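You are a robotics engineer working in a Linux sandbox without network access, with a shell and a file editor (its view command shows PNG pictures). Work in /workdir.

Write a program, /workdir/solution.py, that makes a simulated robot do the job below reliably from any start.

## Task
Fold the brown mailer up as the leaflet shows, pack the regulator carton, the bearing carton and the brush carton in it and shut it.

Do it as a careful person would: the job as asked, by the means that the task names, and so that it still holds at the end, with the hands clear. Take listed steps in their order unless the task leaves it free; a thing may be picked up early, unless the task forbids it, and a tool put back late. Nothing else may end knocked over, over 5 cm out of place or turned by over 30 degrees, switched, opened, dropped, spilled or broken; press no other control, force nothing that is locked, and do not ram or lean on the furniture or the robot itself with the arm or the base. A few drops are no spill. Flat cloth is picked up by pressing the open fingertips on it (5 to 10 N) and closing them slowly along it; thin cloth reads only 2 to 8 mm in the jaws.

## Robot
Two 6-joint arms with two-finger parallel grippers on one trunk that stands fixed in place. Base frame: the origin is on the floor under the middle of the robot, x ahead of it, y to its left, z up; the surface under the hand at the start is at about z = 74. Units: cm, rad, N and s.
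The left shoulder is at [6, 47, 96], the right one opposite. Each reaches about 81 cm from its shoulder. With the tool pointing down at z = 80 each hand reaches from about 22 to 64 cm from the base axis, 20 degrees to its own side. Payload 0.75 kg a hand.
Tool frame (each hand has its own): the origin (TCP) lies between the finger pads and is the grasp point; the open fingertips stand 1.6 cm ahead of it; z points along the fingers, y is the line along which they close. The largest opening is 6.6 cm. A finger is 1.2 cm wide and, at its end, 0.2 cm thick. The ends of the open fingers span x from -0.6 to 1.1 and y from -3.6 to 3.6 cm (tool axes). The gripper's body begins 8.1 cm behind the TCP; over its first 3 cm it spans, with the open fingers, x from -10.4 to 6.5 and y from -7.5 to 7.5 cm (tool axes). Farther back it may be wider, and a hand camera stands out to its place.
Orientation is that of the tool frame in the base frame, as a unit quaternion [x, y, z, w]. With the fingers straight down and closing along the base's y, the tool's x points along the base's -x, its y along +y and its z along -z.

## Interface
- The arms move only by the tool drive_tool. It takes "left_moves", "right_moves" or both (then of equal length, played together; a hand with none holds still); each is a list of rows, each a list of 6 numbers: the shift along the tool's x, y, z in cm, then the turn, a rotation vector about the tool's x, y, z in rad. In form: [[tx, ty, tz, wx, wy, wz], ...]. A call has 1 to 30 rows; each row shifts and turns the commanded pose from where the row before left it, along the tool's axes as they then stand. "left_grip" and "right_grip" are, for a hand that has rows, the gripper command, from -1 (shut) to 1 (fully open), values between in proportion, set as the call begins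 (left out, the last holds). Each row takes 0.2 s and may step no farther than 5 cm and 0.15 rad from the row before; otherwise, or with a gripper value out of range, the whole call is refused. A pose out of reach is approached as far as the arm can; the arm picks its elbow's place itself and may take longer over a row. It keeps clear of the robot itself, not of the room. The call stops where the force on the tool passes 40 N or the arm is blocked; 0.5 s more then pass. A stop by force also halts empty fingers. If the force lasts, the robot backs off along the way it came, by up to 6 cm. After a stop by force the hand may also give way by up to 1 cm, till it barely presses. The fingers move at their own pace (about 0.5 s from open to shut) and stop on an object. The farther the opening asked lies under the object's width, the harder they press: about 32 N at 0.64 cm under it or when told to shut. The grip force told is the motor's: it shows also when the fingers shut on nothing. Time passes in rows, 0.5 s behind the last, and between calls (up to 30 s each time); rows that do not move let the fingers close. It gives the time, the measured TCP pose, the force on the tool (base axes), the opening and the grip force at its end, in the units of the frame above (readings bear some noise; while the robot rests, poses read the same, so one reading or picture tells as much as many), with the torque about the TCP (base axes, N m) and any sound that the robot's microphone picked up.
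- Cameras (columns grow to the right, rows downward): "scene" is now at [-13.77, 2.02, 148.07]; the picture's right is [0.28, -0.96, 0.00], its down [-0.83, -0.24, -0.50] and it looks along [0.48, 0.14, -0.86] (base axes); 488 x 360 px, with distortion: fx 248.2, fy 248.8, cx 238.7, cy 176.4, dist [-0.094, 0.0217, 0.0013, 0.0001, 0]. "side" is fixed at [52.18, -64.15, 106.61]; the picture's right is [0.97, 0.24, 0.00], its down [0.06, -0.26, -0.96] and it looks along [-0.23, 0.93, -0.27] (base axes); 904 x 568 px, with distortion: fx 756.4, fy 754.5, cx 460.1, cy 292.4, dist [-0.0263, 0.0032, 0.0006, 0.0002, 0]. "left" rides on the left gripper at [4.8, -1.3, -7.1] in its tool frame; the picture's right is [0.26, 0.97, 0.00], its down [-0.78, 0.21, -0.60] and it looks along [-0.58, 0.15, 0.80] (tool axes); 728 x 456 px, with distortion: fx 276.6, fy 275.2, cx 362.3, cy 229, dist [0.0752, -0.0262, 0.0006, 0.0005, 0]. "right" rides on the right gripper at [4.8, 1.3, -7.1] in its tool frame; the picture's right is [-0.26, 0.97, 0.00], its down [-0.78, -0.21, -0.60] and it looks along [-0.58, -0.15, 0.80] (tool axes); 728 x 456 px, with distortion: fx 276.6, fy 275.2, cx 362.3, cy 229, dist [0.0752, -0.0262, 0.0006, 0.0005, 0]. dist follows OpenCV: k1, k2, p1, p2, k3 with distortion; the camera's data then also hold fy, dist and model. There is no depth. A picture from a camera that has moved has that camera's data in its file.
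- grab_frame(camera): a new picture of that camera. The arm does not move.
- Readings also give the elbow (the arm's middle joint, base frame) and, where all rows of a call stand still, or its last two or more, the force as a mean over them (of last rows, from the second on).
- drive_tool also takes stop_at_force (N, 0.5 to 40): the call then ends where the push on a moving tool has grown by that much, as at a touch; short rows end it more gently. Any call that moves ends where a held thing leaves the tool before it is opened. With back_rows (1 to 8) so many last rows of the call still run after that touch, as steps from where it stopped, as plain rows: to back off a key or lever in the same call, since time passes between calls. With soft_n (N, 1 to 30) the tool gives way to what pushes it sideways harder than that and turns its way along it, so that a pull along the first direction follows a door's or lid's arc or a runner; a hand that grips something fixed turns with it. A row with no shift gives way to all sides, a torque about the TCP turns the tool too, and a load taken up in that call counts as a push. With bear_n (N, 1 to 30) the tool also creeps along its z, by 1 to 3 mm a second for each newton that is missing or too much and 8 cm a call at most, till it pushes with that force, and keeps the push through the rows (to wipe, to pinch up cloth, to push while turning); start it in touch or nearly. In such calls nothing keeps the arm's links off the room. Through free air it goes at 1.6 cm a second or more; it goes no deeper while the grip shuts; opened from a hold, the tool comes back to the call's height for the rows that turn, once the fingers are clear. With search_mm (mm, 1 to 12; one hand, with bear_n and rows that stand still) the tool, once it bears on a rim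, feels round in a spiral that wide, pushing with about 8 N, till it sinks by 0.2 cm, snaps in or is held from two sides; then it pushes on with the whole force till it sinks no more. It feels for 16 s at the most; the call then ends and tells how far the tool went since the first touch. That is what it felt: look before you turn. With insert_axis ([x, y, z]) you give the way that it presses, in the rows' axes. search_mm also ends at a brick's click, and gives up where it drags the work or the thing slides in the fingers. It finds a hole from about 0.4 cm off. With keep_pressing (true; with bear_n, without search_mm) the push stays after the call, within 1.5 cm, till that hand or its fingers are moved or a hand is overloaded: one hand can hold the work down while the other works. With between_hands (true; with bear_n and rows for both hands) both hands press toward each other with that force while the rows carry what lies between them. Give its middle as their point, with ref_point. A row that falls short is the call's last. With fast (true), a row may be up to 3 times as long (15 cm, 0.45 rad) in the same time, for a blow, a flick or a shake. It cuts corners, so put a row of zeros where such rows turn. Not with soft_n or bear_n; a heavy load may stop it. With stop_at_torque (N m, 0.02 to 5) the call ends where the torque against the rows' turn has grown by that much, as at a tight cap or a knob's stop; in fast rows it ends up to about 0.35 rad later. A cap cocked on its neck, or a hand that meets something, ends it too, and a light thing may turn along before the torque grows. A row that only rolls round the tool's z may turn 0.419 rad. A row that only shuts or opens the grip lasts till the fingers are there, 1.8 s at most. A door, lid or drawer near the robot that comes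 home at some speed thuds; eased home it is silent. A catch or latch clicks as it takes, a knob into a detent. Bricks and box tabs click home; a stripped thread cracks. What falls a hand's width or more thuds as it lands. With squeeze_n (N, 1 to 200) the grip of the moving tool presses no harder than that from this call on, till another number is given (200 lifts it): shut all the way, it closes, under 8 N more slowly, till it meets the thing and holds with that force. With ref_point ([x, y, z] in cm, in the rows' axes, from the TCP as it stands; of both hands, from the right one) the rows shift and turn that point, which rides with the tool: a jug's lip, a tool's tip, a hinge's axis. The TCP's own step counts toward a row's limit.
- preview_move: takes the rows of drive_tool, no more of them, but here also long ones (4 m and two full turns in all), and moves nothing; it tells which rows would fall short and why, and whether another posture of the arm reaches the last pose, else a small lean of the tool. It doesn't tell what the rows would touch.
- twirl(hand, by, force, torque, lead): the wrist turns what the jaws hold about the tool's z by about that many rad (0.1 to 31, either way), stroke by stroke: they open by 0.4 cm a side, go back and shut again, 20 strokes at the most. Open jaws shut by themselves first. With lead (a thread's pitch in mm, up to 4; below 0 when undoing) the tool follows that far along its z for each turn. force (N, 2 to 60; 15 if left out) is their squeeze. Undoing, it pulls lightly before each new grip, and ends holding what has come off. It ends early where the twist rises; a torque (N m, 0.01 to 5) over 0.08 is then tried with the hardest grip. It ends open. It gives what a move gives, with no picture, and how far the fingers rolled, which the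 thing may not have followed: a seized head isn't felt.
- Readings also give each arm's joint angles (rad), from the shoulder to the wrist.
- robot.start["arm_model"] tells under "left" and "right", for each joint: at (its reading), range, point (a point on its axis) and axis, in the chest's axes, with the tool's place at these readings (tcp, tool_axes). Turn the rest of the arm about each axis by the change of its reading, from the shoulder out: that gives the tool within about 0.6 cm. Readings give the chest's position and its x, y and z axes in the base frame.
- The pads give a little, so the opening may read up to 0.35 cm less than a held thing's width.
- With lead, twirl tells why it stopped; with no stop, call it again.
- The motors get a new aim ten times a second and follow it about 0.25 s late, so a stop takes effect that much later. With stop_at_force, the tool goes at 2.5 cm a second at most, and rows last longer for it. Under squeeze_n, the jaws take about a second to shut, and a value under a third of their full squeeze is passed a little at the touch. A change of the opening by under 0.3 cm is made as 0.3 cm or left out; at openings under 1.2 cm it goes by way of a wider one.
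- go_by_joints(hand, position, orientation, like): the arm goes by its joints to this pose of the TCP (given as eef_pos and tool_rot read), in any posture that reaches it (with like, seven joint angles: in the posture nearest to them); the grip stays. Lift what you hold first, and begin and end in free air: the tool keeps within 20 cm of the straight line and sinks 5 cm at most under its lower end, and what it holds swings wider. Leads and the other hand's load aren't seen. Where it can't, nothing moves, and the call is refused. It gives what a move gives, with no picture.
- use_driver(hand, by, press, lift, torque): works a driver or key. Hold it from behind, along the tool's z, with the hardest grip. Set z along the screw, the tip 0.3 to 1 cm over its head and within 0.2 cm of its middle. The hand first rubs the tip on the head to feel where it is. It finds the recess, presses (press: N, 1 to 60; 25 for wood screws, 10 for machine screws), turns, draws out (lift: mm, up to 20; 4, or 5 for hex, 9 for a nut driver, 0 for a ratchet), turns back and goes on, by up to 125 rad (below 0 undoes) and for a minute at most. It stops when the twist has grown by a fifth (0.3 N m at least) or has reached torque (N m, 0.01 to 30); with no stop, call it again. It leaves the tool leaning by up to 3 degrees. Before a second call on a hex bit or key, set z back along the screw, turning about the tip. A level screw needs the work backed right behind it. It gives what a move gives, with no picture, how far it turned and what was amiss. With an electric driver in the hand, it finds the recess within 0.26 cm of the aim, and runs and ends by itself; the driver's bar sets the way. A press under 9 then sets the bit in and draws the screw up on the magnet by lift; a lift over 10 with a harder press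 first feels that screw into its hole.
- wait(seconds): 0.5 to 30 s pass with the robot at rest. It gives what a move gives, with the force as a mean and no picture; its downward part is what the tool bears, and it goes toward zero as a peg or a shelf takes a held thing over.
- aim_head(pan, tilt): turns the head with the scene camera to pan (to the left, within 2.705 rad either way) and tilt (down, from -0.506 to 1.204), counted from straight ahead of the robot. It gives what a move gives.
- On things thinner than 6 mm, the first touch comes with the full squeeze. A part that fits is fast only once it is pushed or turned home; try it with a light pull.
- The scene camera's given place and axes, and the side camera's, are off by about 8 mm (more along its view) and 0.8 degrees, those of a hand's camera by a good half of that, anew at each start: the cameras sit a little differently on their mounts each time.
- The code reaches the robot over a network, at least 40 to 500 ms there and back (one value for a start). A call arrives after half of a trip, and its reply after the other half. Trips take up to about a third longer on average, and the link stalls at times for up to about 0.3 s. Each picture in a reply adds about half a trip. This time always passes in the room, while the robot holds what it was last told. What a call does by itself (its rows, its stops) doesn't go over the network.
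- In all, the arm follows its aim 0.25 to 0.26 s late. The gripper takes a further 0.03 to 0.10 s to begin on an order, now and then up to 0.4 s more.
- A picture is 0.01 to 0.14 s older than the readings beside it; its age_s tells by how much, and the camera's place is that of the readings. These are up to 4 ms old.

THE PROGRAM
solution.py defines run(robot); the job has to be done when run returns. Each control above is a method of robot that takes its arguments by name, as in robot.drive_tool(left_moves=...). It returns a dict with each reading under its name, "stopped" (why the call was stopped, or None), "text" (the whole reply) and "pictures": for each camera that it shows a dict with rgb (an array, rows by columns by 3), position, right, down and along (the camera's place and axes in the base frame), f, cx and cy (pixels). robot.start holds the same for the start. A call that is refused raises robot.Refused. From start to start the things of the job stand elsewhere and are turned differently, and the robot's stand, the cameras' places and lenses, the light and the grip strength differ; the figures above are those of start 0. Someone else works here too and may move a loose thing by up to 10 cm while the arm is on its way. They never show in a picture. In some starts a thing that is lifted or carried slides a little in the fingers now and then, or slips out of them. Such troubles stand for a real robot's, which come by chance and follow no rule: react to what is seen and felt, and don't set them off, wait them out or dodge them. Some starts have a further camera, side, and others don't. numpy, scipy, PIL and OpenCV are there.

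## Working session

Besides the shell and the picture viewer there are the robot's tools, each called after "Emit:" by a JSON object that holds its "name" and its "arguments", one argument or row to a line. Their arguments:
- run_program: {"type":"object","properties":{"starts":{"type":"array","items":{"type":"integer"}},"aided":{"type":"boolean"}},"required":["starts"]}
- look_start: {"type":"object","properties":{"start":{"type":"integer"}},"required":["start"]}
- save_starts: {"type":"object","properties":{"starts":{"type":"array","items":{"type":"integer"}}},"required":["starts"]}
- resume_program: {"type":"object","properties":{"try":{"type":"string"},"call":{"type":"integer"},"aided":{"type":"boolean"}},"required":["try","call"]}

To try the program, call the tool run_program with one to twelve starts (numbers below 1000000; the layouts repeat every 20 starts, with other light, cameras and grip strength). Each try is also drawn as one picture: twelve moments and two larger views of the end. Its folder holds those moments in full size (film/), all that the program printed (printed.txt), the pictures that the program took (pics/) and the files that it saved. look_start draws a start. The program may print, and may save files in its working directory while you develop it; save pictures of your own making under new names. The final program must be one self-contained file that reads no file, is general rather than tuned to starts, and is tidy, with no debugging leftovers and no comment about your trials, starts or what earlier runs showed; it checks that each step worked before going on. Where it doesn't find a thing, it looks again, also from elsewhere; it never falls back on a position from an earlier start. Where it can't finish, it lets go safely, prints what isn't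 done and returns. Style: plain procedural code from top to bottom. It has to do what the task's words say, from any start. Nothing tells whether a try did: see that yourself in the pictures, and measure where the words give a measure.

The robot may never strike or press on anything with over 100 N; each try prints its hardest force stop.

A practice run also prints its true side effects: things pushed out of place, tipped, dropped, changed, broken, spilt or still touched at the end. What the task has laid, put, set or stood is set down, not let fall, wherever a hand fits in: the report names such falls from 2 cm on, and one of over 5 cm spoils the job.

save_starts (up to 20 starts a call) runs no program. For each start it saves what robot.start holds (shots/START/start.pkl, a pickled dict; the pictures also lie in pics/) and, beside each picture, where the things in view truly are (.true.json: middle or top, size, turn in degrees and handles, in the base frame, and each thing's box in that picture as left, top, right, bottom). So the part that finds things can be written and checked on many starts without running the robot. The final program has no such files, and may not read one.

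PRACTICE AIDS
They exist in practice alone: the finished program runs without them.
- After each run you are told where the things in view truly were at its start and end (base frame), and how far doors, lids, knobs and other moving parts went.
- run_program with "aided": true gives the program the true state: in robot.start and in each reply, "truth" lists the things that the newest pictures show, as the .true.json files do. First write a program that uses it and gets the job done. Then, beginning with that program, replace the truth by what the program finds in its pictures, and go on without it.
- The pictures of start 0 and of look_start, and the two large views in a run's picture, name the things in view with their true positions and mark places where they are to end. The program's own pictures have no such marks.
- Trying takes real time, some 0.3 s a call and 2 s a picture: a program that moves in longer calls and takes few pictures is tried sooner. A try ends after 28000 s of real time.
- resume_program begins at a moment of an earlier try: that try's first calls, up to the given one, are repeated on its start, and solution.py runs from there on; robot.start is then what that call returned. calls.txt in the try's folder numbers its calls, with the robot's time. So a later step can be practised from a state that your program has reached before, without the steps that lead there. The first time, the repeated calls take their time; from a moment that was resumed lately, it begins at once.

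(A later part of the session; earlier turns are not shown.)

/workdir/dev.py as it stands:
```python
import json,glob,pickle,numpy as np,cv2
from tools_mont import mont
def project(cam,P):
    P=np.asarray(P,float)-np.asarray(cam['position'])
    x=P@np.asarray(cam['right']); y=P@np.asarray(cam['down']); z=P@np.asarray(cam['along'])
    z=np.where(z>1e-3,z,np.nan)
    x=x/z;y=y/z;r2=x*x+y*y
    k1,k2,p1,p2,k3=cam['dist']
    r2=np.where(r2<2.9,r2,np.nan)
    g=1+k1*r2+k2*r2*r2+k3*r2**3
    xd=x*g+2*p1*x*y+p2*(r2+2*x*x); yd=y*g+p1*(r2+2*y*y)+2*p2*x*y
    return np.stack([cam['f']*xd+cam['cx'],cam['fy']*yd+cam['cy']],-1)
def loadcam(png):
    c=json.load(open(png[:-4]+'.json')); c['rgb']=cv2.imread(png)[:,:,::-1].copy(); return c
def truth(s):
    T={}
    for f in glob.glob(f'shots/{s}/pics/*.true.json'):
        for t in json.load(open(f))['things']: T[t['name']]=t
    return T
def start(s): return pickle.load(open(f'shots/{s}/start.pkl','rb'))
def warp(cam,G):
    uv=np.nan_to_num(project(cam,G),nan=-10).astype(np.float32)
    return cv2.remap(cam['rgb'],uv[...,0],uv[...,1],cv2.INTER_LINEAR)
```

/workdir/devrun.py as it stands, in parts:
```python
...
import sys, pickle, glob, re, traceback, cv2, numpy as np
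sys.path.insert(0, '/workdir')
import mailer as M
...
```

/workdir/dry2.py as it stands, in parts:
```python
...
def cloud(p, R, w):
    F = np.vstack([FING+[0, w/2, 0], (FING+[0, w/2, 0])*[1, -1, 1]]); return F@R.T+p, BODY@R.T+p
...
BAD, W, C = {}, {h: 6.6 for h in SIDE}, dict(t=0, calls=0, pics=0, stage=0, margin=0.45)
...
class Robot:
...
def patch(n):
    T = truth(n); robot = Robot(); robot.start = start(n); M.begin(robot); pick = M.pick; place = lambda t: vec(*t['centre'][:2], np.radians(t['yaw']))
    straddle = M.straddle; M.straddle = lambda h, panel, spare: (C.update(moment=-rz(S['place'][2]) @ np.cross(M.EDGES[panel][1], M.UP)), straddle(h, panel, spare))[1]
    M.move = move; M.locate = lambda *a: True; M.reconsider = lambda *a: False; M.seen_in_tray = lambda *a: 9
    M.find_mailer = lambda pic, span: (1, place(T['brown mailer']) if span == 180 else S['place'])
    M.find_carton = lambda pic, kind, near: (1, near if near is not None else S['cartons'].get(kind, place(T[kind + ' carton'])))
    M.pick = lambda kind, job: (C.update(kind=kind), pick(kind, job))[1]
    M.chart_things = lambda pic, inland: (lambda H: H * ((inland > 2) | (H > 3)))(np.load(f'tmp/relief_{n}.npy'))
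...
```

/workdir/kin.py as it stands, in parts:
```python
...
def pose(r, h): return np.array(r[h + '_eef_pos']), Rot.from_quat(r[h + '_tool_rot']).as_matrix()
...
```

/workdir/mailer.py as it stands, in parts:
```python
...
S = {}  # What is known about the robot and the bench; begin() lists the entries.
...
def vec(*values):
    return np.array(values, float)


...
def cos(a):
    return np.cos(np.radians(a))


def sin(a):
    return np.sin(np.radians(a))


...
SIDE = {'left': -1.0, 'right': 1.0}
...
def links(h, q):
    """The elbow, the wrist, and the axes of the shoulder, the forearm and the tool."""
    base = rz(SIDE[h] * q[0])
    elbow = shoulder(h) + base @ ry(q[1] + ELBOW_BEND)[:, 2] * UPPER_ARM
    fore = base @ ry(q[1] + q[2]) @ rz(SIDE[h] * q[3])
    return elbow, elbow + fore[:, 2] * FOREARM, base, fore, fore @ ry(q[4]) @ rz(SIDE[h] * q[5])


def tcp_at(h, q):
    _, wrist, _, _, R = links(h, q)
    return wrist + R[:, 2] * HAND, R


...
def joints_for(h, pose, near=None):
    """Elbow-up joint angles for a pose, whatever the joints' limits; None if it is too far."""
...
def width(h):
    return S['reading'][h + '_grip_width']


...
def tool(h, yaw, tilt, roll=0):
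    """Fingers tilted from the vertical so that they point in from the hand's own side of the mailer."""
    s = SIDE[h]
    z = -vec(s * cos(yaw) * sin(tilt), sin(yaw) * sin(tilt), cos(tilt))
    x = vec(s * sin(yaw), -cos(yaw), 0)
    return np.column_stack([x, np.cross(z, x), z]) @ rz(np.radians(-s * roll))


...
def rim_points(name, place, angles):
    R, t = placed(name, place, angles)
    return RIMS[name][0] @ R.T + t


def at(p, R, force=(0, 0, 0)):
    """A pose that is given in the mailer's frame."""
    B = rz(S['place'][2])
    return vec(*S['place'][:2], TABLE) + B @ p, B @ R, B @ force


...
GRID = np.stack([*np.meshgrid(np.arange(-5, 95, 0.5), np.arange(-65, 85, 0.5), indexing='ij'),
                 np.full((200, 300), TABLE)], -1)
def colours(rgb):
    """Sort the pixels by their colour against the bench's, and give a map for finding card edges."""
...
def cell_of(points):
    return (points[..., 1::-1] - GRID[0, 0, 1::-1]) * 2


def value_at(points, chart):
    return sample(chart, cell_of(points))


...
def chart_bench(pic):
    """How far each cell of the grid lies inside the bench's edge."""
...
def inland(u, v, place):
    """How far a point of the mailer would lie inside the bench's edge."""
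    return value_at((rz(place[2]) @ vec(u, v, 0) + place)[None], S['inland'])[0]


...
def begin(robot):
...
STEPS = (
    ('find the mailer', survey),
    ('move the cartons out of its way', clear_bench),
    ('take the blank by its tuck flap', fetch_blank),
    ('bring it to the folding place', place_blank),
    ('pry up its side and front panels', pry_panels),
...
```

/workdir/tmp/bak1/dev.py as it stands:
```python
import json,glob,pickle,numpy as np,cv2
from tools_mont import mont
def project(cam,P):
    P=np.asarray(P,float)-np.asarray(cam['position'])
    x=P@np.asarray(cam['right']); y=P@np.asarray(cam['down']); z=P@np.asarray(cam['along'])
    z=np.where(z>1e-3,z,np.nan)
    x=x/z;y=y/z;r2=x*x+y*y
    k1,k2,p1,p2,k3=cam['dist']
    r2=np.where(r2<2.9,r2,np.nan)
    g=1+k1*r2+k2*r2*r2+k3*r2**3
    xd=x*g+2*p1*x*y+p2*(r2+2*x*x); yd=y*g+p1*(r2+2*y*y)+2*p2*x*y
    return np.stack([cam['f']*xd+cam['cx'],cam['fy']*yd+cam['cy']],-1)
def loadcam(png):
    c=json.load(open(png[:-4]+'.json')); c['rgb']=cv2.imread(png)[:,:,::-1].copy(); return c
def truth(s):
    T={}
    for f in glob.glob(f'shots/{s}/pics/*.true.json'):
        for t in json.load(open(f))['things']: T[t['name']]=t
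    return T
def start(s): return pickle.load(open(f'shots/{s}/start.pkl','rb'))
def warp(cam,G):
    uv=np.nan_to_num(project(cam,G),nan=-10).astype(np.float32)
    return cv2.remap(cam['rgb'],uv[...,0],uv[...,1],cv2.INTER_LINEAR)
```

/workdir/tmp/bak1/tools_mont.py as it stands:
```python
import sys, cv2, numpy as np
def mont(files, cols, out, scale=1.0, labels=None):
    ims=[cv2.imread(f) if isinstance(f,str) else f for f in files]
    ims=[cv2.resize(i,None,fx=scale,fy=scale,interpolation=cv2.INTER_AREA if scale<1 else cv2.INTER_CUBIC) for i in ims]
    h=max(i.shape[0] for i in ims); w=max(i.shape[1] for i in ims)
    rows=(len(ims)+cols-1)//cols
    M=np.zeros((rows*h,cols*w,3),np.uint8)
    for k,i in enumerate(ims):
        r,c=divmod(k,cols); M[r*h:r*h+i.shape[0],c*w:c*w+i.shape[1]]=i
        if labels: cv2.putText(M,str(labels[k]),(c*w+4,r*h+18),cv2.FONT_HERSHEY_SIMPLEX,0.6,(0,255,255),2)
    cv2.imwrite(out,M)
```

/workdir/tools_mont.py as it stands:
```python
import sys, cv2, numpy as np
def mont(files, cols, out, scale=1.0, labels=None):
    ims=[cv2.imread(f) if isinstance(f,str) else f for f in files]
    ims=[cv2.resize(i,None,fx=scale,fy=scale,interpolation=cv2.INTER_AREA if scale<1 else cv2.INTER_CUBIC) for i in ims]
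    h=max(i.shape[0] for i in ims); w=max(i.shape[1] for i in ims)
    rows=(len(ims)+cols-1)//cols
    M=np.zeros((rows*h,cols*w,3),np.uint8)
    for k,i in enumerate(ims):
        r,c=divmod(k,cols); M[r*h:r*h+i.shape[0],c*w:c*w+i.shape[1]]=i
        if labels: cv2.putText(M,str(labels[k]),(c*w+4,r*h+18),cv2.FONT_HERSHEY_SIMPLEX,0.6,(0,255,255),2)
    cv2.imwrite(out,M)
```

```bash
cd /workdir; cat > tmp/dryx.py <<'E'
import sys, pickle, traceback, numpy as np
sys.path.insert(0,'/workdir')
import dry2, mailer as M
from dry2 import *
n=int(sys.argv[1]); patch(n)
s,_=pickle.load(open(sys.argv[2],'rb')); 
for place in eval(sys.argv[3]):
    import copy
    S.update(copy.deepcopy(s)); BAD.clear(); C['margin']=1.3; W.update({h: M.width(h) for h in SIDE})
    S['place']=vec(place[0],place[1],np.radians(place[2])); print('==',place)
    try:
        for C['stage'] in range(4,11): M.STEPS[C['stage']][1]()
    except Exception as e: print('FAILED', [(f.name, f.lineno) for f in traceback.extract_tb(e.__traceback__)][1:], repr(e))
    for k, v in BAD.items():
        v={a:b for a,b in v.items() if a[1:] in (':beam',':reach',':stand',':q5') }
        if v: print('  ', *k, ' '.join(f'{a}={b}' for a, b in v.items()))
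E
time python tmp/dryx.py 1 runs/069_start1/mk_04.pkl "[(37.5,7.5,-90),(39,7.5,-90),(40.5,7.5,-90)]"
```

```text
== (37.5, 7.5, -90)
   5 overfold_back<fold_back l:stand=-0.7
   6 raise_front<fold_front l:beam=1.0
   6 press<raise_front l:beam=1.0
   7 goto<push_ear l:stand=-1.1
   7 push_ear<fold_ears l:stand=-1.0 l:beam=0.6
   8 push_ear<fold_ears r:beam=0.6
== (39, 7.5, -90)
   5 overfold_back<fold_back l:stand=-1.8
   7 goto<push_ear l:stand=-2.2
   7 push_ear<fold_ears l:stand=-2.0
== (40.5, 7.5, -90)
   5 overfold_back<fold_back l:stand=-2.8
   7 goto<push_ear l:stand=-3.2
   7 push_ear<fold_ears l:stand=-2.9
real	0m32.855s
user	0m32.320s
sys	0m0.210s
```

```bash
cd /workdir; cat > tmp/fp.py <<'E'
import sys, numpy as np
sys.path.insert(0,'/workdir')
import dry2, mailer as M
from dry2 import *
for n in range(20):
    r=Robot(); r.start=start(n); M.begin(r)
    pic={**r.start['pictures']['scene']}; pic.update(M.colours(pic['rgb']), camera='scene', q=None)
    S['inland']=M.chart_bench(pic); H=np.load(f'tmp/relief_{n}.npy')
    row=[]
    for x,y in ((38.5,7),(39.5,7),(39.5,8),(40.5,8)):
        p=vec(x,y,-np.pi/2)
        # clearance of lid at back=50 to stand
        P=np.vstack([M.rim_points(k,p,{'back':50,'tuck':14}) for k in M.LID_PANELS]); h=M.value_at(P,H)
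        cl=(P[:,2]-74-h)[h>3].min() if (h>3).any() else 99
        row.append(f"R14.8:{M.inland(14.8,0,p):5.1f} L14.8:{M.inland(-14.8,0,p):5.1f} R21:{M.inland(21.6,-3.5,p):5.1f} L21:{M.inland(-21.6,-3.5,p):5.1f} F:{M.inland(4,-13,p):4.1f} st:{cl:4.0f}")
    print(n, row[0],'|',row[2])
E
python tmp/fp.py
```

```text
0 R14.8:  9.3 L14.8: 17.0 R21:  2.0 L21: 13.5 F: 3.5 st:  99 | R14.8: 10.7 L14.8: 18.0 R21:  3.4 L21: 14.5 F: 4.5 st:  99
1 R14.8:  9.0 L14.8: 15.0 R21:  2.0 L21: 11.5 F: 2.0 st:  99 | R14.8: 10.4 L14.8: 16.0 R21:  3.4 L21: 12.5 F: 3.0 st:  99
2 R14.8:  1.9 L14.8: 17.5 R21: -5.7 L21: 14.0 F: 0.5 st:  99 | R14.8:  3.3 L14.8: 18.5 R21: -4.3 L21: 15.0 F: 1.8 st:  99
3 R14.8:  9.3 L14.8: 16.5 R21:  2.0 L21: 13.0 F: 3.0 st:  99 | R14.8: 10.7 L14.8: 17.5 R21:  3.4 L21: 14.0 F: 4.0 st:  99
4 R14.8:  3.0 L14.8: 17.5 R21: -4.7 L21: 14.0 F: 2.1 st:  99 | R14.8:  4.4 L14.8: 18.5 R21: -3.3 L21: 15.0 F: 3.5 st:  99
5 R14.8:  5.8 L14.8: 17.0 R21: -1.5 L21: 13.0 F: 3.3 st:  99 | R14.8:  7.2 L14.8: 18.0 R21:  0.3 L21: 14.0 F: 4.7 st:  99
6 R14.8:  5.4 L14.8: 16.0 R21: -2.2 L21: 12.5 F: 3.0 st:  99 | R14.8:  6.8 L14.8: 17.0 R21: -0.8 L21: 13.5 F: 4.0 st:  99
7 R14.8:  5.1 L14.8: 16.5 R21: -2.6 L21: 13.5 F: 3.2 st:  99 | R14.8:  6.5 L14.8: 17.5 R21: -1.2 L21: 14.5 F: 4.4 st:  99
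8 R14.8: 11.0 L14.8: 18.0 R21:  3.8 L21: 14.5 F: 5.0 st:  99 | R14.8: 12.4 L14.8: 19.0 R21:  5.2 L21: 15.5 F: 6.0 st:  99
9 R14.8: 16.0 L14.8:  4.7 R21: 12.5 L21: -2.6 F: 3.0 st:  99 | R14.8: 17.0 L14.8:  3.9 R21: 13.5 L21: -3.6 F: 4.0 st:  99
10 R14.8: 17.0 L14.8:  9.2 R21: 13.0 L21:  2.4 F: 3.5 st:  99 | R14.8: 18.0 L14.8:  8.2 R21: 14.0 L21:  1.4 F: 4.5 st:  99
11 R14.8: 10.6 L14.8: 16.0 R21:  3.8 L21: 12.5 F: 3.0 st:  99 | R14.8: 12.0 L14.8: 17.0 R21:  5.2 L21: 13.5 F: 4.0 st:  99
12 R14.8:  7.5 L14.8: 18.5 R21:  0.3 L21: 15.0 F: 4.8 st:  99 | R14.8:  8.9 L14.8: 19.5 R21:  1.7 L21: 16.0 F: 6.0 st:  99
13 R14.8: 17.0 L14.8:  7.7 R21: 13.5 L21:  0.9 F: 4.0 st:  99 | R14.8: 18.0 L14.8:  6.7 R21: 14.5 L21: -0.6 F: 5.0 st:  99
14 R14.8:  8.9 L14.8: 15.5 R21:  1.7 L21: 12.0 F: 2.5 st:  99 | R14.8: 10.3 L14.8: 16.5 R21:  3.1 L21: 13.0 F: 3.5 st:  99
15 R14.8: 17.5 L14.8:  8.2 R21: 14.0 L21:  1.4 F: 4.5 st:  99 | R14.8: 18.5 L14.8:  7.2 R21: 15.0 L21:  0.3 F: 5.5 st:  99
16 R14.8:  9.6 L14.8: 16.0 R21:  2.7 L21: 12.5 F: 2.5 st:  99 | R14.8: 11.0 L14.8: 17.0 R21:  4.0 L21: 13.5 F: 3.5 st:  99
17 R14.8:  6.9 L14.8: 17.0 R21: -0.5 L21: 13.5 F: 3.7 st:  99 | R14.8:  8.3 L14.8: 18.0 R21:  1.3 L21: 14.5 F: 4.9 st:  99
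18 R14.8:  4.7 L14.8: 17.0 R21: -2.9 L21: 14.0 F: 3.2 st:  99 | R14.8:  6.1 L14.8: 18.0 R21: -1.5 L21: 15.0 F: 4.4 st:  99
19 R14.8:  7.9 L14.8: 14.5 R21:  0.7 L21:  9.2 F: 1.0 st:  99 | R14.8:  9.3 L14.8: 15.5 R21:  2.0 L21:  9.4 F: 2.0 st:  99
```

```bash
cd /workdir; python - <<'E'
from dev import start, truth
for n in (1,):
    T=truth(n)
    for k,t in T.items():
        if 'mailer' not in k: print(k,{a:b for a,b in t.items() if a not in('name','box')})
E
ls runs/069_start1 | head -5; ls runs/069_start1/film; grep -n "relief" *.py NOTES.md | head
```

```text
regulator carton {'centre': [51.1, 1.4, 75.0], 'size': [8.5, 5.2, 2.0], 'yaw': -86.0, 'tilt': 0, 'foot_top_z': [74.0, 76.0]}
bearing carton {'centre': [33.4, -9.2, 74.8], 'size': [4.6, 4.6, 1.7], 'yaw': -171.0, 'tilt': 0, 'foot_top_z': [74.0, 75.7]}
brush carton {'centre': [57.8, 17.3, 74.8], 'size': [6.2, 3.6, 1.6], 'yaw': -51.0, 'tilt': 0, 'foot_top_z': [74.0, 75.6]}
calls.txt
film
film.png
log.txt
mk_01.pkl
00_0s.png
01_54s.png
02_81s.png
03_184s.png
04_287s.png
05_425s.png
06_595s.png
07_692s.png
08_719s.png
09_829s.png
10_886s.png
11_943s.png
dry.py:35:    def relief(s):
dry.py:37:        f = sorted(glob.glob(f'runs/*_start{s.n}/relief.npy'))
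dry.py:38:        H = np.load(f[0] if f else f"tmp/relief_{s.n}.npy"); return H * ((s.inland() > 2) | (H > 3))
dry2.py:59:    M.chart_things = lambda pic, inland: (lambda H: H * ((inland > 2) | (H > 3)))(np.load(f'tmp/relief_{n}.npy'))
first.py:39:    S['heights'] = relief(S['bench']) if 'fake' not in S else S['fake'].relief()
pack.py:10:    S['heights'] = S['relief'].copy()
pack.py:35:    S['cartons'] = {}; S['relief'] = S.get('relief', S['heights']).copy(); np.save('relief.npy', S['heights']) if 'fake' not in S else 0
pack.py:38:        S['relief'][(np.linalg.norm(GRID[..., :2] - S['cartons'][kind][:2] - (0.8, 0), axis=-1) < np.hypot(*size[:2]) / 2 + 1.8) & (S['relief'] < 3)] = 0
pack.py:129:    for things, lean, swing_, h in product((S['heights'], S['relief']), (20, 28, 35, 42, 48), (0, 15, -15, 30, -30, 45, -45), SIDE):
vis.py:120:def relief(pic):
```

```bash
cd /workdir; python - <<'E'
import cv2, numpy as np
from dev import start
ims=[]
for n in (1,5,17,18,6,9):
    im=start(n)['pictures']['scene']['rgb'][...,::-1].copy(); cv2.putText(im,str(n),(5,20),0,0.7,(0,0,255),2); ims.append(im)
cv2.imwrite('tmp/a.png',np.vstack([np.hstack(ims[:3]),np.hstack(ims[3:])]))
E
```

```text
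(no output)
```

View /workdir/tmp/a.png

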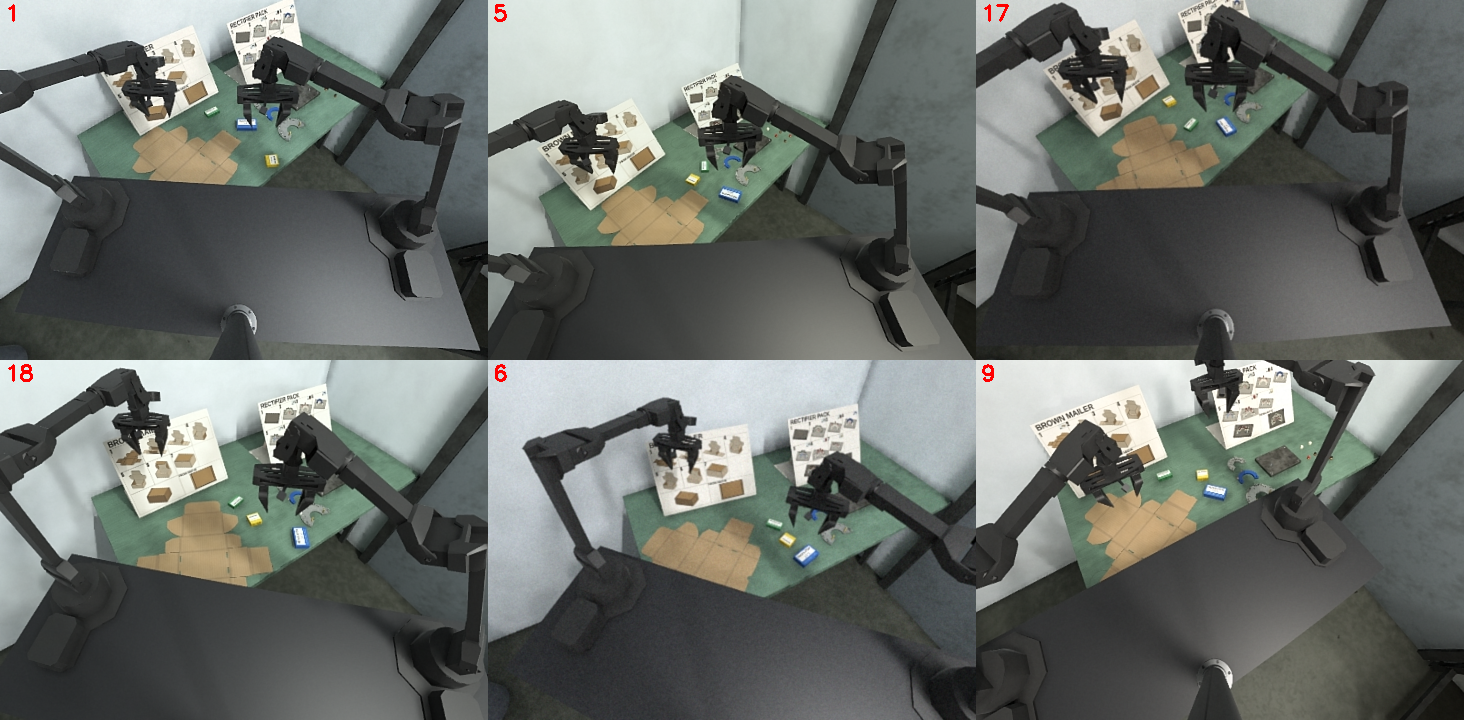

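```bash
cd /workdir; cat > tmp/st.py <<'E'
import sys, pickle, traceback, numpy as np, copy
sys.path.insert(0,'/workdir')
import dry2, mailer as M
from dry2 import *
for n in range(20):
    H=np.load(f'tmp/relief_{n}.npy')
    # nearest foot cells of the left stand
    m=(H>3)&(M.GRID[...,1]>12)
    P=M.GRID[m][:,:2]; h=H[m]
    out=[]
    for y in (15,20,25,30,35,40):
        k=abs(P[:,1]-y)<0.3
        out.append(f"{y}:{P[k,0].min():.0f}" if k.any() else f"{y}:--")
    print(n,*out)
E
python tmp/st.py
```

```text
0 15:-- 20:66 25:62 30:58 35:54 40:50
1 15:-- 20:72 25:67 30:62 35:58 40:53
2 15:82 20:78 25:74 30:70 35:66 40:62
3 15:-- 20:-- 25:-- 30:-- 35:58 40:53
4 15:-- 20:-- 25:-- 30:70 35:64 40:59
5 15:-- 20:-- 25:-- 30:66 35:60 40:55
6 15:-- 20:70 25:66 30:62 35:58 40:54
7 15:68 20:66 25:63 30:61 35:58 40:56
8 15:69 20:65 25:61 30:57 35:53 40:49
9 15:-- 20:-- 25:-- 30:-- 35:-- 40:--
10 15:-- 20:-- 25:-- 30:-- 35:-- 40:--
11 15:-- 20:70 25:64 30:60 35:55 40:50
12 15:-- 20:-- 25:-- 30:-- 35:60 40:55
13 15:-- 20:-- 25:-- 30:-- 35:-- 40:--
14 15:-- 20:-- 25:-- 30:-- 35:54 40:49
15 15:-- 20:-- 25:-- 30:-- 35:-- 40:--
16 15:73 20:68 25:63 30:58 35:54 40:48
17 15:-- 20:76 25:70 30:65 35:60 40:54
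18 15:-- 20:-- 25:71 30:66 35:62 40:56
19 15:-- 20:-- 25:66 30:62 35:58 40:54
```

```bash
cd /workdir; cat > tmp/st.py <<'E'
import sys, pickle, traceback, numpy as np, copy, glob, cv2
sys.path.insert(0,'/workdir')
import mailer as M
ims=[]
for f in ['runs/069_start1/mk_04.pkl','runs/069_start8/mk_04.pkl','runs/069_start4/mk_04.pkl','runs/069_start9/mk_04.pkl','runs/065_start2/mk_04.pkl']:
    s,_=pickle.load(open(f,'rb')); H=s['heights']
    m=(H>3)&(M.GRID[...,1]>12); P=M.GRID[m][:,:2]
    print(f,*[f"{y}:{P[abs(P[:,1]-y)<0.3,0].min():.0f}" if (abs(P[:,1]-y)<0.3).any() else f"{y}:--" for y in (15,20,25,30,35,40,45,50)])
    im=cv2.applyColorMap((H*9).astype(np.uint8),cv2.COLORMAP_JET); im[s['inland']<0]//=2
    for k in M.PANELS: cv2.polylines(im,[M.cell_of(M.rim_points(k,s['place'],{})).astype(np.int32)],True,(255,255,255),1)
    ims.append(im[::-1,::-1])
ims.append(ims[-1]*0)
cv2.imwrite('tmp/a.png',cv2.resize(np.vstack([np.hstack(ims[:3]),np.hstack(ims[3:])]),None,fx=1.7,fy=1.7))
E
python tmp/st.py
```

```text
runs/069_start1/mk_04.pkl 15:-- 20:68 25:64 30:59 35:54 40:50 45:46 50:44
runs/069_start8/mk_04.pkl 15:70 20:66 25:62 30:58 35:54 40:50 45:53 50:--
runs/069_start4/mk_04.pkl 15:-- 20:-- 25:76 30:70 35:64 40:59 45:54 50:68
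runs/069_start9/mk_04.pkl 15:62 20:72 25:-- 30:-- 35:-- 40:-- 45:-- 50:--
runs/065_start2/mk_04.pkl 15:83 20:78 25:74 30:70 35:66 40:62 45:61 50:67
```

View /workdir/tmp/a.png

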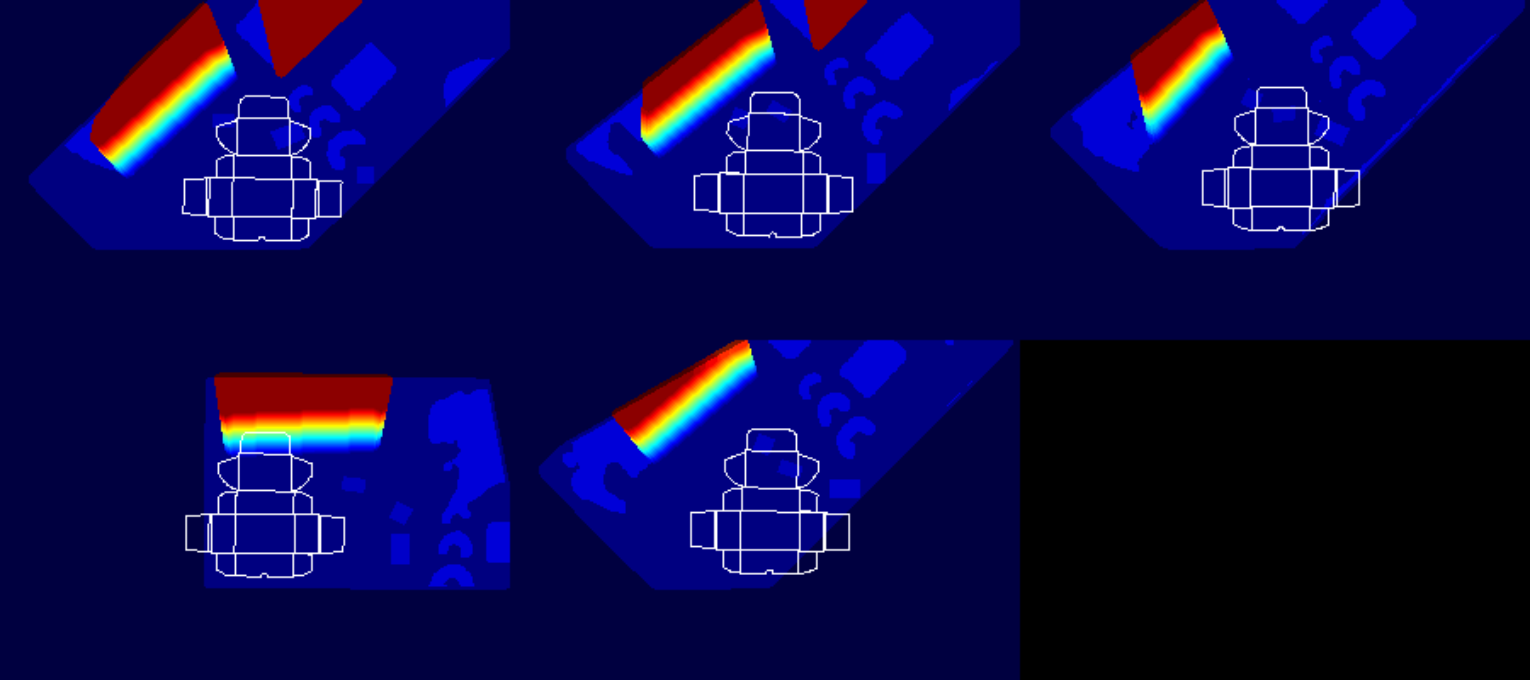

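```bash
cd /workdir; cat > tmp/sc.py <<'E'
import sys, pickle, numpy as np
sys.path.insert(0,'/workdir')
import dry2, mailer as M
from dry2 import *
from mailer import *
patch(1); s,_=pickle.load(open('runs/069_start8/mk_04.pkl','rb')); S.update(s); S['place']=vec(37.5,7.5,-np.pi/2)
def marg(h,pose,w=0):
    q=joints_for(h,pose); F,B=cloud(*tcp_at(h,q),w); A=np.vstack([F,B]); d=np.hypot(np.maximum(A[:,0]-17.7,0),np.maximum(A[:,2]-83.3,0)); i=d.argmin()
    e,wr=links(h,q)[:2]
    ring = np.array([(3.2*np.cos(t), 3.2*np.sin(t), -1) for t in np.arange(0, 6.2, 0.8)] + [(0, 0, -3.4)]); Q = np.vstack([A[::5], (np.linspace(wr, e, 9)[:, None] + ring).reshape(-1, 3)]); H = value_at(Q, S['heights'])
    st=((Q[:, 2] - 74 - H)[H > 3]).min() / 2.4 +1.6 if (H>3).any() else 9
    return f"beam {d[i]:.1f} at {((A[i]-pose[0])@pose[1]).round(1)} table {B[:,2].min()-74:.1f} q5 {q[4]:.2f} q {q.round(1)} stand {st:.1f}"
for h in SIDE:
    s=SIDE[h]
    for att in ((-20,48,60),(-12,48,60),(-20,48,75),(-12,50,70),(-10,54,75),(-20,40,60),(-12,42,50)):
        print(h,att,marg(h,at(vec(s*17.5,-9.7,2.9),tool(h,*att))))
h='left'; s=-1
S['place']=vec(39.5,7.5,-np.pi/2)
for att in ((5,58,76),(-5,58,76),(5,50,76),(-5,50,76)):
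  for r,a,off,up in ((12,-20,1,5),(8,-42,1.5,0),(4.4,-42,1.5,0)):
    print(att,r,marg(h,at(vec(s*(8.5+r*cos(a)+off*sin(a)),5.8-r*sin(a)+off*cos(a)+.34,3.4+up),tool(h,*att))))
E
python tmp/sc.py; awk '/MARK 5 /,/MARK 9 /' runs/069_start1/log.txt | cut -c1-200 | grep -n "STOP\|view\|push_ear\|raise_front" | head -60
```

```text
left (-20, 48, 60) beam 0.6 at [ 3.5 -7.5 -9.6] table 4.1 q5 0.82 q [ 0.4  0.4  2.7  2.3  0.8 -2.6] stand 9.0
left (-12, 48, 60) beam 0.9 at [ 3.5 -7.5 -9.6] table 4.1 q5 0.80 q [ 0.3  0.4  2.7  2.   0.8 -2.5] stand 9.0
left (-20, 48, 75) beam 0.0 at [ 2.9 -7.5 -9.6] table 4.1 q5 0.82 q [ 0.4  0.4  2.7  2.3  0.8 -2.9] stand 9.0
left (-12, 50, 70) beam 0.2 at [  3.5  -7.5 -10.9] table 3.7 q5 0.85 q [ 0.3  0.4  2.7  2.1  0.9 -2.7] stand 9.0
left (-10, 54, 75) beam 0.2 at [  3.5  -7.5 -12.1] table 2.9 q5 0.94 q [ 0.3  0.5 -3.6  2.   0.9 -2.9] stand 9.0
left (-20, 40, 60) beam 1.1 at [  6.5  -2.8 -11.6] table 5.7 q5 0.59 q [ 0.5  0.3  2.7  2.2  0.6 -2.4] stand 9.0
left (-12, 42, 50) beam 1.8 at [  6.5  -2.8 -11.6] table 5.0 q5 0.65 q [ 0.4  0.3  2.6  2.   0.6 -2.2] stand 9.0
right (-20, 48, 60) beam 0.6 at [ 3.5  7.5 -9.6] table 4.1 q5 0.57 q [ 0.9  0.5  2.4  2.7  0.6 -2.5] stand 9.0
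right (-12, 48, 60) beam 0.9 at [ 3.5  7.5 -9.6] table 4.1 q5 0.58 q [ 0.9  0.5  2.4  2.4  0.6 -2.3] stand 9.0
right (-20, 48, 75) beam 0.0 at [ 2.9  7.5 -9.6] table 4.1 q5 0.57 q [ 0.9  0.5  2.4  2.7  0.6 -2.7] stand 9.0
right (-12, 50, 70) beam 0.2 at [  3.5   7.5 -10.8] table 3.7 q5 0.64 q [ 0.8  0.5  2.4  2.5  0.6 -2.6] stand 9.0
right (-10, 54, 75) beam 0.2 at [  3.5   7.5 -12.1] table 2.9 q5 0.76 q [ 0.8  0.5  2.4  2.4  0.8 -2.7] stand 9.0
right (-20, 40, 60) beam 1.1 at [  6.5   2.8 -11.6] table 5.7 q5 0.32 q [ 1.   0.4  2.3  2.6  0.3 -2.3] stand 9.0
right (-12, 42, 50) beam 1.8 at [  6.5   2.8 -11.6] table 5.0 q5 0.42 q [ 0.9  0.4  2.3  2.3  0.4 -2. ] stand 9.0
(5, 58, 76) 12 beam 25.8 at [ 3.5 -7.5 -9.6] table 7.6 q5 1.23 q [ 0.   0.7  1.6  1.1  1.2 -2. ] stand -0.1
(5, 58, 76) 8 beam 27.1 at [ 3.5 -7.5 -9.6] table 2.6 q5 1.14 q [ 0.2  0.9  1.5  1.2  1.1 -2. ] stand 0.1
(5, 58, 76) 4.4 beam 24.7 at [ 3.5 -7.5 -9.6] table 2.6 q5 1.08 q [ 0.2  0.9  1.6  1.3  1.1 -2.1] stand 3.7
(-5, 58, 76) 12 beam 24.3 at [  3.5  -7.5 -10.8] table 7.6 q5 1.08 q [ 0.   0.7  1.8  1.3  1.1 -2. ] stand 0.7
(-5, 58, 76) 8 beam 25.3 at [  3.5  -7.5 -12.1] table 2.6 q5 0.99 q [ 0.2  0.8  1.6  1.4  1.  -2.1] stand 1.0
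(-5, 58, 76) 4.4 beam 22.9 at [  3.5  -7.5 -12.1] table 2.6 q5 0.94 q [ 0.2  0.8  1.7  1.5  0.9 -2.1] stand 9.0
(5, 50, 76) 12 beam 25.9 at [ 3.5 -7.5 -9.6] table 9.2 q5 1.15 q [ 0.1  0.7  1.6  1.   1.1 -1.9] stand 0.7
(5, 50, 76) 8 beam 27.0 at [ 3.5 -7.5 -9.6] table 4.2 q5 1.05 q [ 0.2  0.8  1.5  1.1  1.1 -1.9] stand 0.9
(5, 50, 76) 4.4 beam 24.6 at [ 3.5 -7.5 -9.6] table 4.2 q5 0.99 q [ 0.3  0.8  1.6  1.1  1.  -1.9] stand 5.9
(-5, 50, 76) 12 beam 24.5 at [ 3.5 -7.5 -9.6] table 9.2 q5 1.00 q [ 0.1  0.6  1.7  1.1  1.  -1.9] stand 1.4
(-5, 50, 76) 8 beam 25.4 at [  3.5  -7.5 -12.1] table 4.2 q5 0.90 q [ 0.2  0.8  1.6  1.2  0.9 -1.9] stand 1.7
(-5, 50, 76) 4.4 beam 23.0 at [  3.5  -7.5 -12.1] table 4.2 q5 0.84 q [ 0.3  0.7  1.7  1.3  0.8 -2. ] stand 9.0
3: view 31 glance:853 right wrong=1.6 [36.65 7.66 -94.13] back=48.4 front=13.2 err [-0.55 0.36 -0.13] 
9: view 32 glance:853 left wrong=0.1 [36.7 7.44 -94.13] back=49.4 lid=0.4 tuck=15.0 err [-0.5 0.14 -0.13] 
23: view 33 glance:853 left wrong=0.1 [36.54 7.46 -93.68] back=81.7 front=13.8 left_back_ear=-30.5 err [-0.46 0.16 0.32] 
35: view 34 glance:853 left wrong=1.2 [36.45 7.43 -93.39] back=80.3 front=14.2 left_back_ear=-35.4 err [-0.45 0.13 -0.39] 
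47: view 35 glance:853 left wrong=0.1 [36.31 7.39 -93.09] back=96.6 front=14.1 left_back_ear=-37.1 err [-0.49 0.09 -0.09] 
52:249 raise_front:1520 l [3.9 -8.8 7.6] e [-0.1 0.2 -0.4] F [-4 -3 0] w 6.6 
53:250 raise_front:1521 l [3.5 -10.5 1.1] e [-0.5 -0.1 0.7] F [-1 0 3] w 6.6 left hand out of reach, approached as far as the arm can: row 17 (row 17: the arm would meet the robot's body; short by 0.5 cm
54:251 raise_front:1522 l [3.5 -10.5 1.] e [0. 0. -0.] F [-2 0 1] w 6.6 left hand out of reach, approached as far as the arm can: row 1 (row 1: the arm would meet the robot's body; short by 0.5 cm and 0 
55:252 raise_front:1530 l [3.5 -7.2 3.8] e [-0.5 0.2 -1.3] F [0 -1 -6] w 6.6 @36.8,7.3,74.4 -93/2 fw=42 
56:253 raise_front:1531 l [4.2 -1.7 6.1] e [0.2 -0.8 -0.5] F [-7 -6 3] w 6.6 bw=92 rwt=2 fw=96 
57:254 raise_front:1532 l [4. -6.9 10.5] e [0. 0.1 -1.] F [0 0 -2] w 6.6 @36.8,7.3,74.1 -93/0 fw=47 
66: view 36 glance:853 left wrong=0.1 [36.33 7.43 -93.22] back=91.4 front=82.0 left_back_ear=-36.9 left_front_ear=-5.9 err [-0.47 0.13 -0.22] 
69:265 push_ear:1581 l [-19.1 11.2 8.4] e [0.3 0. 0.] F [0 -4 2] w 0.0 
70:266 push_ear:1582 l [-10.7 10.1 2.9] e [0. -0.1 -0.5] F [1 5 -2] w 0.0 
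71:267 push_ear:1583 l [-7.1 2.9 3.3] e [-0.1 0.3 -0.1] F [-2 -2 1] w 0.0 bw=80 lbe=117 
72:268 push_ear:1584 l [-5. 5.3 3.4] e [-0.2 0.3 0.] F [-2 -4 2] w 0.0 lbe=169 
73:269 push_ear:1585 l [-18.1 4. 6.4] e [0. 0.2 0.] F [0 -1 -3] w 0.0 lbe=87 
74:270 push_ear:1581 l [-20.6 -6.9 7.9] e [-0.1 0.2 0.] F [-1 3 -4] w 0.0 
75:271 push_ear:1582 l [-12.1 -8.9 2.8] e [-0. 0.1 -0.1] F [-1 -2 2] w 0.0 
76:272 push_ear:1583 l [-6.8 -2.8 2.9] e [0.2 -0.4 0.] F [-2 -1 2] w 0.0 lfe=119 fw=75 
77:273 push_ear:1584 l [-4.7 -5.3 2.6] e [0. -0.5 -0.3] F [-1 0 -3] w 0.0 lfe=165 fw=66 
78:274 push_ear:1585 l [-17.8 -3.9 6.] e [0.2 -0.1 0.1] F [0 3 -3] w 0.0 lfe=85 
80: view 37 glance:853 left wrong=0.2 [36.32 7.6 -93.38] back=81.1 front=66.2 left_back_ear=86.0 left_front_ear=86.0 err [-0.48 0.4 -0.38] 
89: view 38 glance:853 right wrong=1.4 [36. 7.37 -92.57] back=80.7 right_back_ear=-37.3 right_front_ear=-7.4 err [-0.8 0.17 0.43] 
90:285 push_ear:1581 r [19.3 11.5 8.6] e [-0.1 0.3 0.2] F [2 -3 2] w 0.0 
91:286 push_ear:1582 r [11.2 10.4 3.1] e [0.5 0.2 -0.3] F [-1 5 -2] w 0.0 
92:287 push_ear:1583 r [6.9 2.7 3.4] e [-0.1 0.2 -0.] F [4 -2 2] w 0.0 rbe=116 
93:288 push_ear:1584 r [4.9 5.4 3.3] e [0.2 0.5 -0.1] F [3 -3 2] w 0.0 bw=67 rbe=158 
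94:289 push_ear:1585 r [18. 3.5 6.] e [-0. -0.4 -0.4] F [-2 2 -4] w 0.0 rbe=81 
95:290 push_ear:1581 r [20.5 -7. 8.] e [-0. 0.1 0.1] F [-1 2 -3] w 0.0 bw=70 
96:291 push_ear:1582 r [18.8 -8.1 6.] e [6.7 0.9 3.1] F [2 0 2] w 0.0 right hand out of reach, approached as far as the arm can: row 2 (row 2: the arm would meet the robot's body; short by 1.2 cm and STO
97:292 push_ear:1583 r [18.6 -8. 5.7] e [11.6 -5.5 2.8] F [2 -2 2] w 0.0 right hand out of reach, approached as far as the arm can: row 1 (row 1: the arm would meet the robot's body; short by 0.8 cm and 
98:293 push_ear:1584 r [4. -6.3 2.2] e [-0.7 -1.5 -0.7] F [2 -2 2] w 0.0 @38.5,9.3,74.2 -82/0 bw=73 rfe=14 fw=92 
99:294 push_ear:1585 r [17.8 -4. 5.3] e [-0.2 -0.2 -0.6] F [-3 2 -3] w 0.0 
101: view 39 glance:853 right wrong=0.9 [37.81 9.34 -82.36] back=69.9 right_back_ear=86.0 right_front_ear=86.0 err [-0.69 0.04 -0.36] 
```

```bash
cd /workdir; for s in 069_start1 069_start4 069_start8 069_start9 065_start2; do echo == $s; awk '/MARK 5 /,/MARK 6 /' runs/$s/log.txt | grep -E "crease|overfold_back:(1491|1493|1494|1495)|view" | grep -oE "^[0-9]+ [a-z_]+|bw=[0-9]+|back=[0-9.]+" | tr '\n' ' '; echo; grep -E "right_back|fold_side" runs/$s/log.txt | grep -oE "bw=[0-9]+|back=[0-9.]+" | tr '\n' ' '; echo; done
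```

```text
== 069_start1
back=48.4 back=49.4 214 crease 215 crease bw=145 216 crease bw=148 217 crease bw=150 218 crease bw=152 219 crease bw=155 back=81.7 228 crease 229 crease bw=154 230 crease bw=159 back=80.3 239 crease bw=150 240 crease bw=154 241 crease bw=159 back=96.6 
back=80.7 back=69.9 bw=80 bw=85 bw=92 
== 069_start4
back=48.8 back=48.8 190 crease 191 crease bw=145 192 crease bw=148 193 crease bw=150 194 crease bw=153 195 crease bw=158 back=94.8 
back=79.9 back=67.3 bw=82 bw=88 
== 069_start8
back=48.8 back=50.0 205 crease 206 crease bw=144 207 crease bw=146 208 crease bw=148 209 crease 210 crease bw=152 211 crease bw=154 back=78.9 220 crease bw=149 221 crease bw=152 222 crease bw=155 223 crease bw=159 back=80.3 232 crease bw=151 233 crease bw=154 234 crease bw=159 235 crease bw=162 back=81.6 
back=80.9 back=70.0 bw=82 bw=87 
== 069_start9
back=51.4 back=51.4 back=51.4 back=51.4 back=51.4 back=51.4 back=45.9 175 crease 176 crease bw=145 177 crease bw=147 178 crease bw=150 179 crease 180 crease bw=154 back=79.2 189 crease bw=149 190 crease bw=152 191 crease bw=156 192 crease bw=161 back=81.6 201 crease bw=152 202 crease bw=156 203 crease bw=161 back=81.8 
back=81.0 back=69.6 bw=82 bw=87 
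== 065_start2
back=44.4 back=46.3 178 crease 179 crease bw=145 180 crease bw=147 181 crease bw=150 182 crease 183 crease bw=153 back=88.8 
back=72.8 back=62.2 bw=81 bw=87 
```

```bash
cd /workdir; awk '/MARK 14 /,0' runs/069_start8/log.txt | cut -c1-230 | head -70; grep -n "rake" runs/0[56]*/log.txt | cut -c1-200 | head -20; ls runs | head -80 | tr '\n' ' '
```

```text
MARK 14 pack the bearing carton | call 428 t 867.8 @32.8,1.9,74.1 -90/0 rfe=90 fw=90 bw=89 row=90 rwt=80 riw=100 lbe=90 low=90 rbe=90 tf=8 lwt=80 liw=100 lfe=90 
430 travel:804 l [-5. 27. 9.] e [0.1 -0.1 -0.2] F [-3 -5 1] w 6.55 
 view 50 approach:1045 left brush 0.78 [62.23 5.44 240.68] true ([62.2, 5.5, 74.8], -119.0)
432 rake:1108 l [-3.3 29.3 5.] e [-0.1 -0.2 -0.1] F [-4 -6 1] w 0.0 bru[65.2, 12.1, 74.8]-117/0 
433 rake:1108 l [-3.1 29.7 3.6] e [0.1 0.1 0.] F [-3 -5 2] w 0.0 
434 rake:1108 l [-3. 29.8 3.] e [0.2 0.2 0.4] F [1 1 1] w 0.0 
435 rake:1109 l [-8.3 22.7 0.6] e [-0.3 -0.4 -1.2] F [5 6 2] w 0.0 
436 rake:1110 l [-8.4 22.5 3.6] e [-0.4 -0.6 -1.2] F [0 1 -3] w 0.0 
437 rake:1111 l [-9.4 21.3 10.] e [-0.1 0. -0.2] F [4 4 -2] w 6.59 
 view 51 rake:1112 left brush 0.7 [65.19 12.19 242.91] true ([65.2, 12.1, 74.8], -117.0)
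439 travel:804 l [-11.4 30.7 10.2] e [-0.2 0.2 0.7] F [-4 -5 0] w 6.59 
 view 52 approach:1045 left brush 0.74 [65.31 12.11 242.92] true ([65.2, 12.1, 74.8], -117.0)
441 rake:1108 l [-10. 32.7 5.3] e [-0.1 0.1 0.2] F [-4 -8 1] w 0.0 
442 rake:1108 l [-10. 32.8 3.6] e [-0.1 0.2 -0.] F [1 0 1] w 0.0 
443 rake:1108 l [-10. 32.6 2.5] e [-0. -0.1 -0.1] F [-2 -2 1] w 0.0 
444 rake:1109 l [-14. 25.3 0.5] e [-0.1 -0.5 -1.3] F [3 7 -1] w 0.0 bru[63.0, 13.3, 75.8]-118/90 
445 rake:1110 l [-13.9 25.5 4.4] e [0.1 -0.3 -0.4] F [1 0 -2] w 0.0 
446 rake:1111 l [-14.8 24.1 10.3] e [0.1 -0.1 -0.2] F [2 5 -1] w 6.57 
 view 53 rake:1112 left brush 0.27 [63.89 12.88 62.04] true ([63.0, 13.3, 75.8], -118.0)
448 travel:804 l [-13.6 24.9 9.3] e [0.1 0.2 0.7] F [-3 -6 0] w 6.57 
 view 54 approach:1045 left brush -0.0 [62.08 0.84 420.55] true ([63.0, 13.3, 75.8], -118.0)
450 approach:1047 l [-14. 24.1 14.] e [0. 0. -0.5] F [0 2 -2] w 6.57 
 view 55 approach:1048 left brush -0.0 [64.88 2.54 354.76] true ([63.0, 13.3, 75.8], -118.0)
452 approach:1049 l [-13.5 24.9 9.] e [0.1 0.1 0.4] F [0 0 2] w 6.57 
453 travel:804 l [-30.6 -2.9 22.2] e [0.1 -0.2 0.2] F [1 3 0] w 6.57 
 view 56 seek:910 scene brush 0.03 [68.93 14.02 320.44] true ([63.0, 13.3, 75.8], -118.0)
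FAILED [('<lambda>', 1982), ('pack', 1186), ('rake', 1106)] Stuck('the brush carton is out of reach')
455 let_go:1961 l [-30.6 -3. 22.2] e [0.1 -0.1 0.] F [2 3 0] w 6.57 
456 let_go:1962 l [-30.5 -3.2 25.3] e [0.1 -0.1 0.1] F [0 0 -2] w 6.57 
457 let_go:1961 r [35.4 -3.1 22.] e [0. -0. 0.] F [-2 3 1] w 6.59 
458 let_go:1962 r [35.5 -3.1 24.9] e [0.2 0. -0.1] F [0 1 -2] w 6.59 
runs/050_start0/log.txt:33:   rake brush 42
runs/059_start0/log.txt:60:   rake brush 42
runs/060_start19/log.txt:22:   rake regulator 48 0 goal [ 65.34 -15.22 218.6 ]
runs/060_start19/log.txt:24:   raked [-0.07  0.12 -0.17] [6.5, 3.2, -1.0]
runs/060_start8/log.txt:23:   rake brush 35 7 goal [56.62  9.54 60.54]
runs/060_start8/log.txt:25:   raked [ 0.28 -0.31  0.43] [6.6, -4.8, 5.9]
runs/069_start8/log.txt:448:432 rake:1108 l [-3.3 29.3 5.] e [-0.1 -0.2 -0.1] F [-4 -6 1] w 0.0 bru[65.2, 12.1, 74.8]-117/0 
runs/069_start8/log.txt:449:433 rake:1108 l [-3.1 29.7 3.6] e [0.1 0.1 0.] F [-3 -5 2] w 0.0 
runs/069_start8/log.txt:450:434 rake:1108 l [-3. 29.8 3.] e [0.2 0.2 0.4] F [1 1 1] w 0.0 
runs/069_start8/log.txt:451:435 rake:1109 l [-8.3 22.7 0.6] e [-0.3 -0.4 -1.2] F [5 6 2] w 0.0 
runs/069_start8/log.txt:452:436 rake:1110 l [-8.4 22.5 3.6] e [-0.4 -0.6 -1.2] F [0 1 -3] w 0.0 
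runs/069_start8/log.txt:453:437 rake:1111 l [-9.4 21.3 10.] e [-0.1 0. -0.2] F [4 4 -2] w 6.59 
runs/069_start8/log.txt:454: view 51 rake:1112 left brush 0.7 [65.19 12.19 242.91] true ([65.2, 12.1, 74.8], -117.0)
runs/069_start8/log.txt:457:441 rake:1108 l [-10. 32.7 5.3] e [-0.1 0.1 0.2] F [-4 -8 1] w 0.0 
runs/069_start8/log.txt:458:442 rake:1108 l [-10. 32.8 3.6] e [-0.1 0.2 -0.] F [1 0 1] w 0.0 
runs/069_start8/log.txt:459:443 rake:1108 l [-10. 32.6 2.5] e [-0. -0.1 -0.1] F [-2 -2 1] w 0.0 
runs/069_start8/log.txt:460:444 rake:1109 l [-14. 25.3 0.5] e [-0.1 -0.5 -1.3] F [3 7 -1] w 0.0 bru[63.0, 13.3, 75.8]-118/90 
runs/069_start8/log.txt:461:445 rake:1110 l [-13.9 25.5 4.4] e [0.1 -0.3 -0.4] F [1 0 -2] w 0.0 
runs/069_start8/log.txt:462:446 rake:1111 l [-14.8 24.1 10.3] e [0.1 -0.1 -0.2] F [2 5 -1] w 6.57 
runs/069_start8/log.txt:463: view 53 rake:1112 left brush 0.27 [63.89 12.88 62.04] true ([63.0, 13.3, 75.8], -118.0)
002_start10 003_start10 003_start15 004_start0 004_start15 005_start10 006_start10 007_start10 008_start10 009_start10 010_start10 011_start10 012_start10 013_start10 014_start10 015_start10 016_start10 017_start10 018_start10 019_start10 020_start10 021_start10 022_start10 023_start10 024_start10 025_start10 026_start10 027_start10 028_start10 029_start10 030_start10 031_start10 032_start10 033_start10 034_start10 035_start10 036_start10 037_start10 038_start10 039_start10 040_start10 041_start10 042_start10 043_start10 044_start10 045_start0 045_start7 046_start0 046_start6 047_start0 048_start6 049_start0 049_start10 050_start0 050_start10 051_start0 051_start10 052_start10 053_start10 054_start10 055_start10 056_start10 057_start10 058_start10 059_start0 059_start4 060_start19 060_start8 061_start2 061_start4 062_start4 063_start2 064_start4 065_start2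 065_start4 066_start4 067_start4 068_start4 069_start1 069_start4 
```

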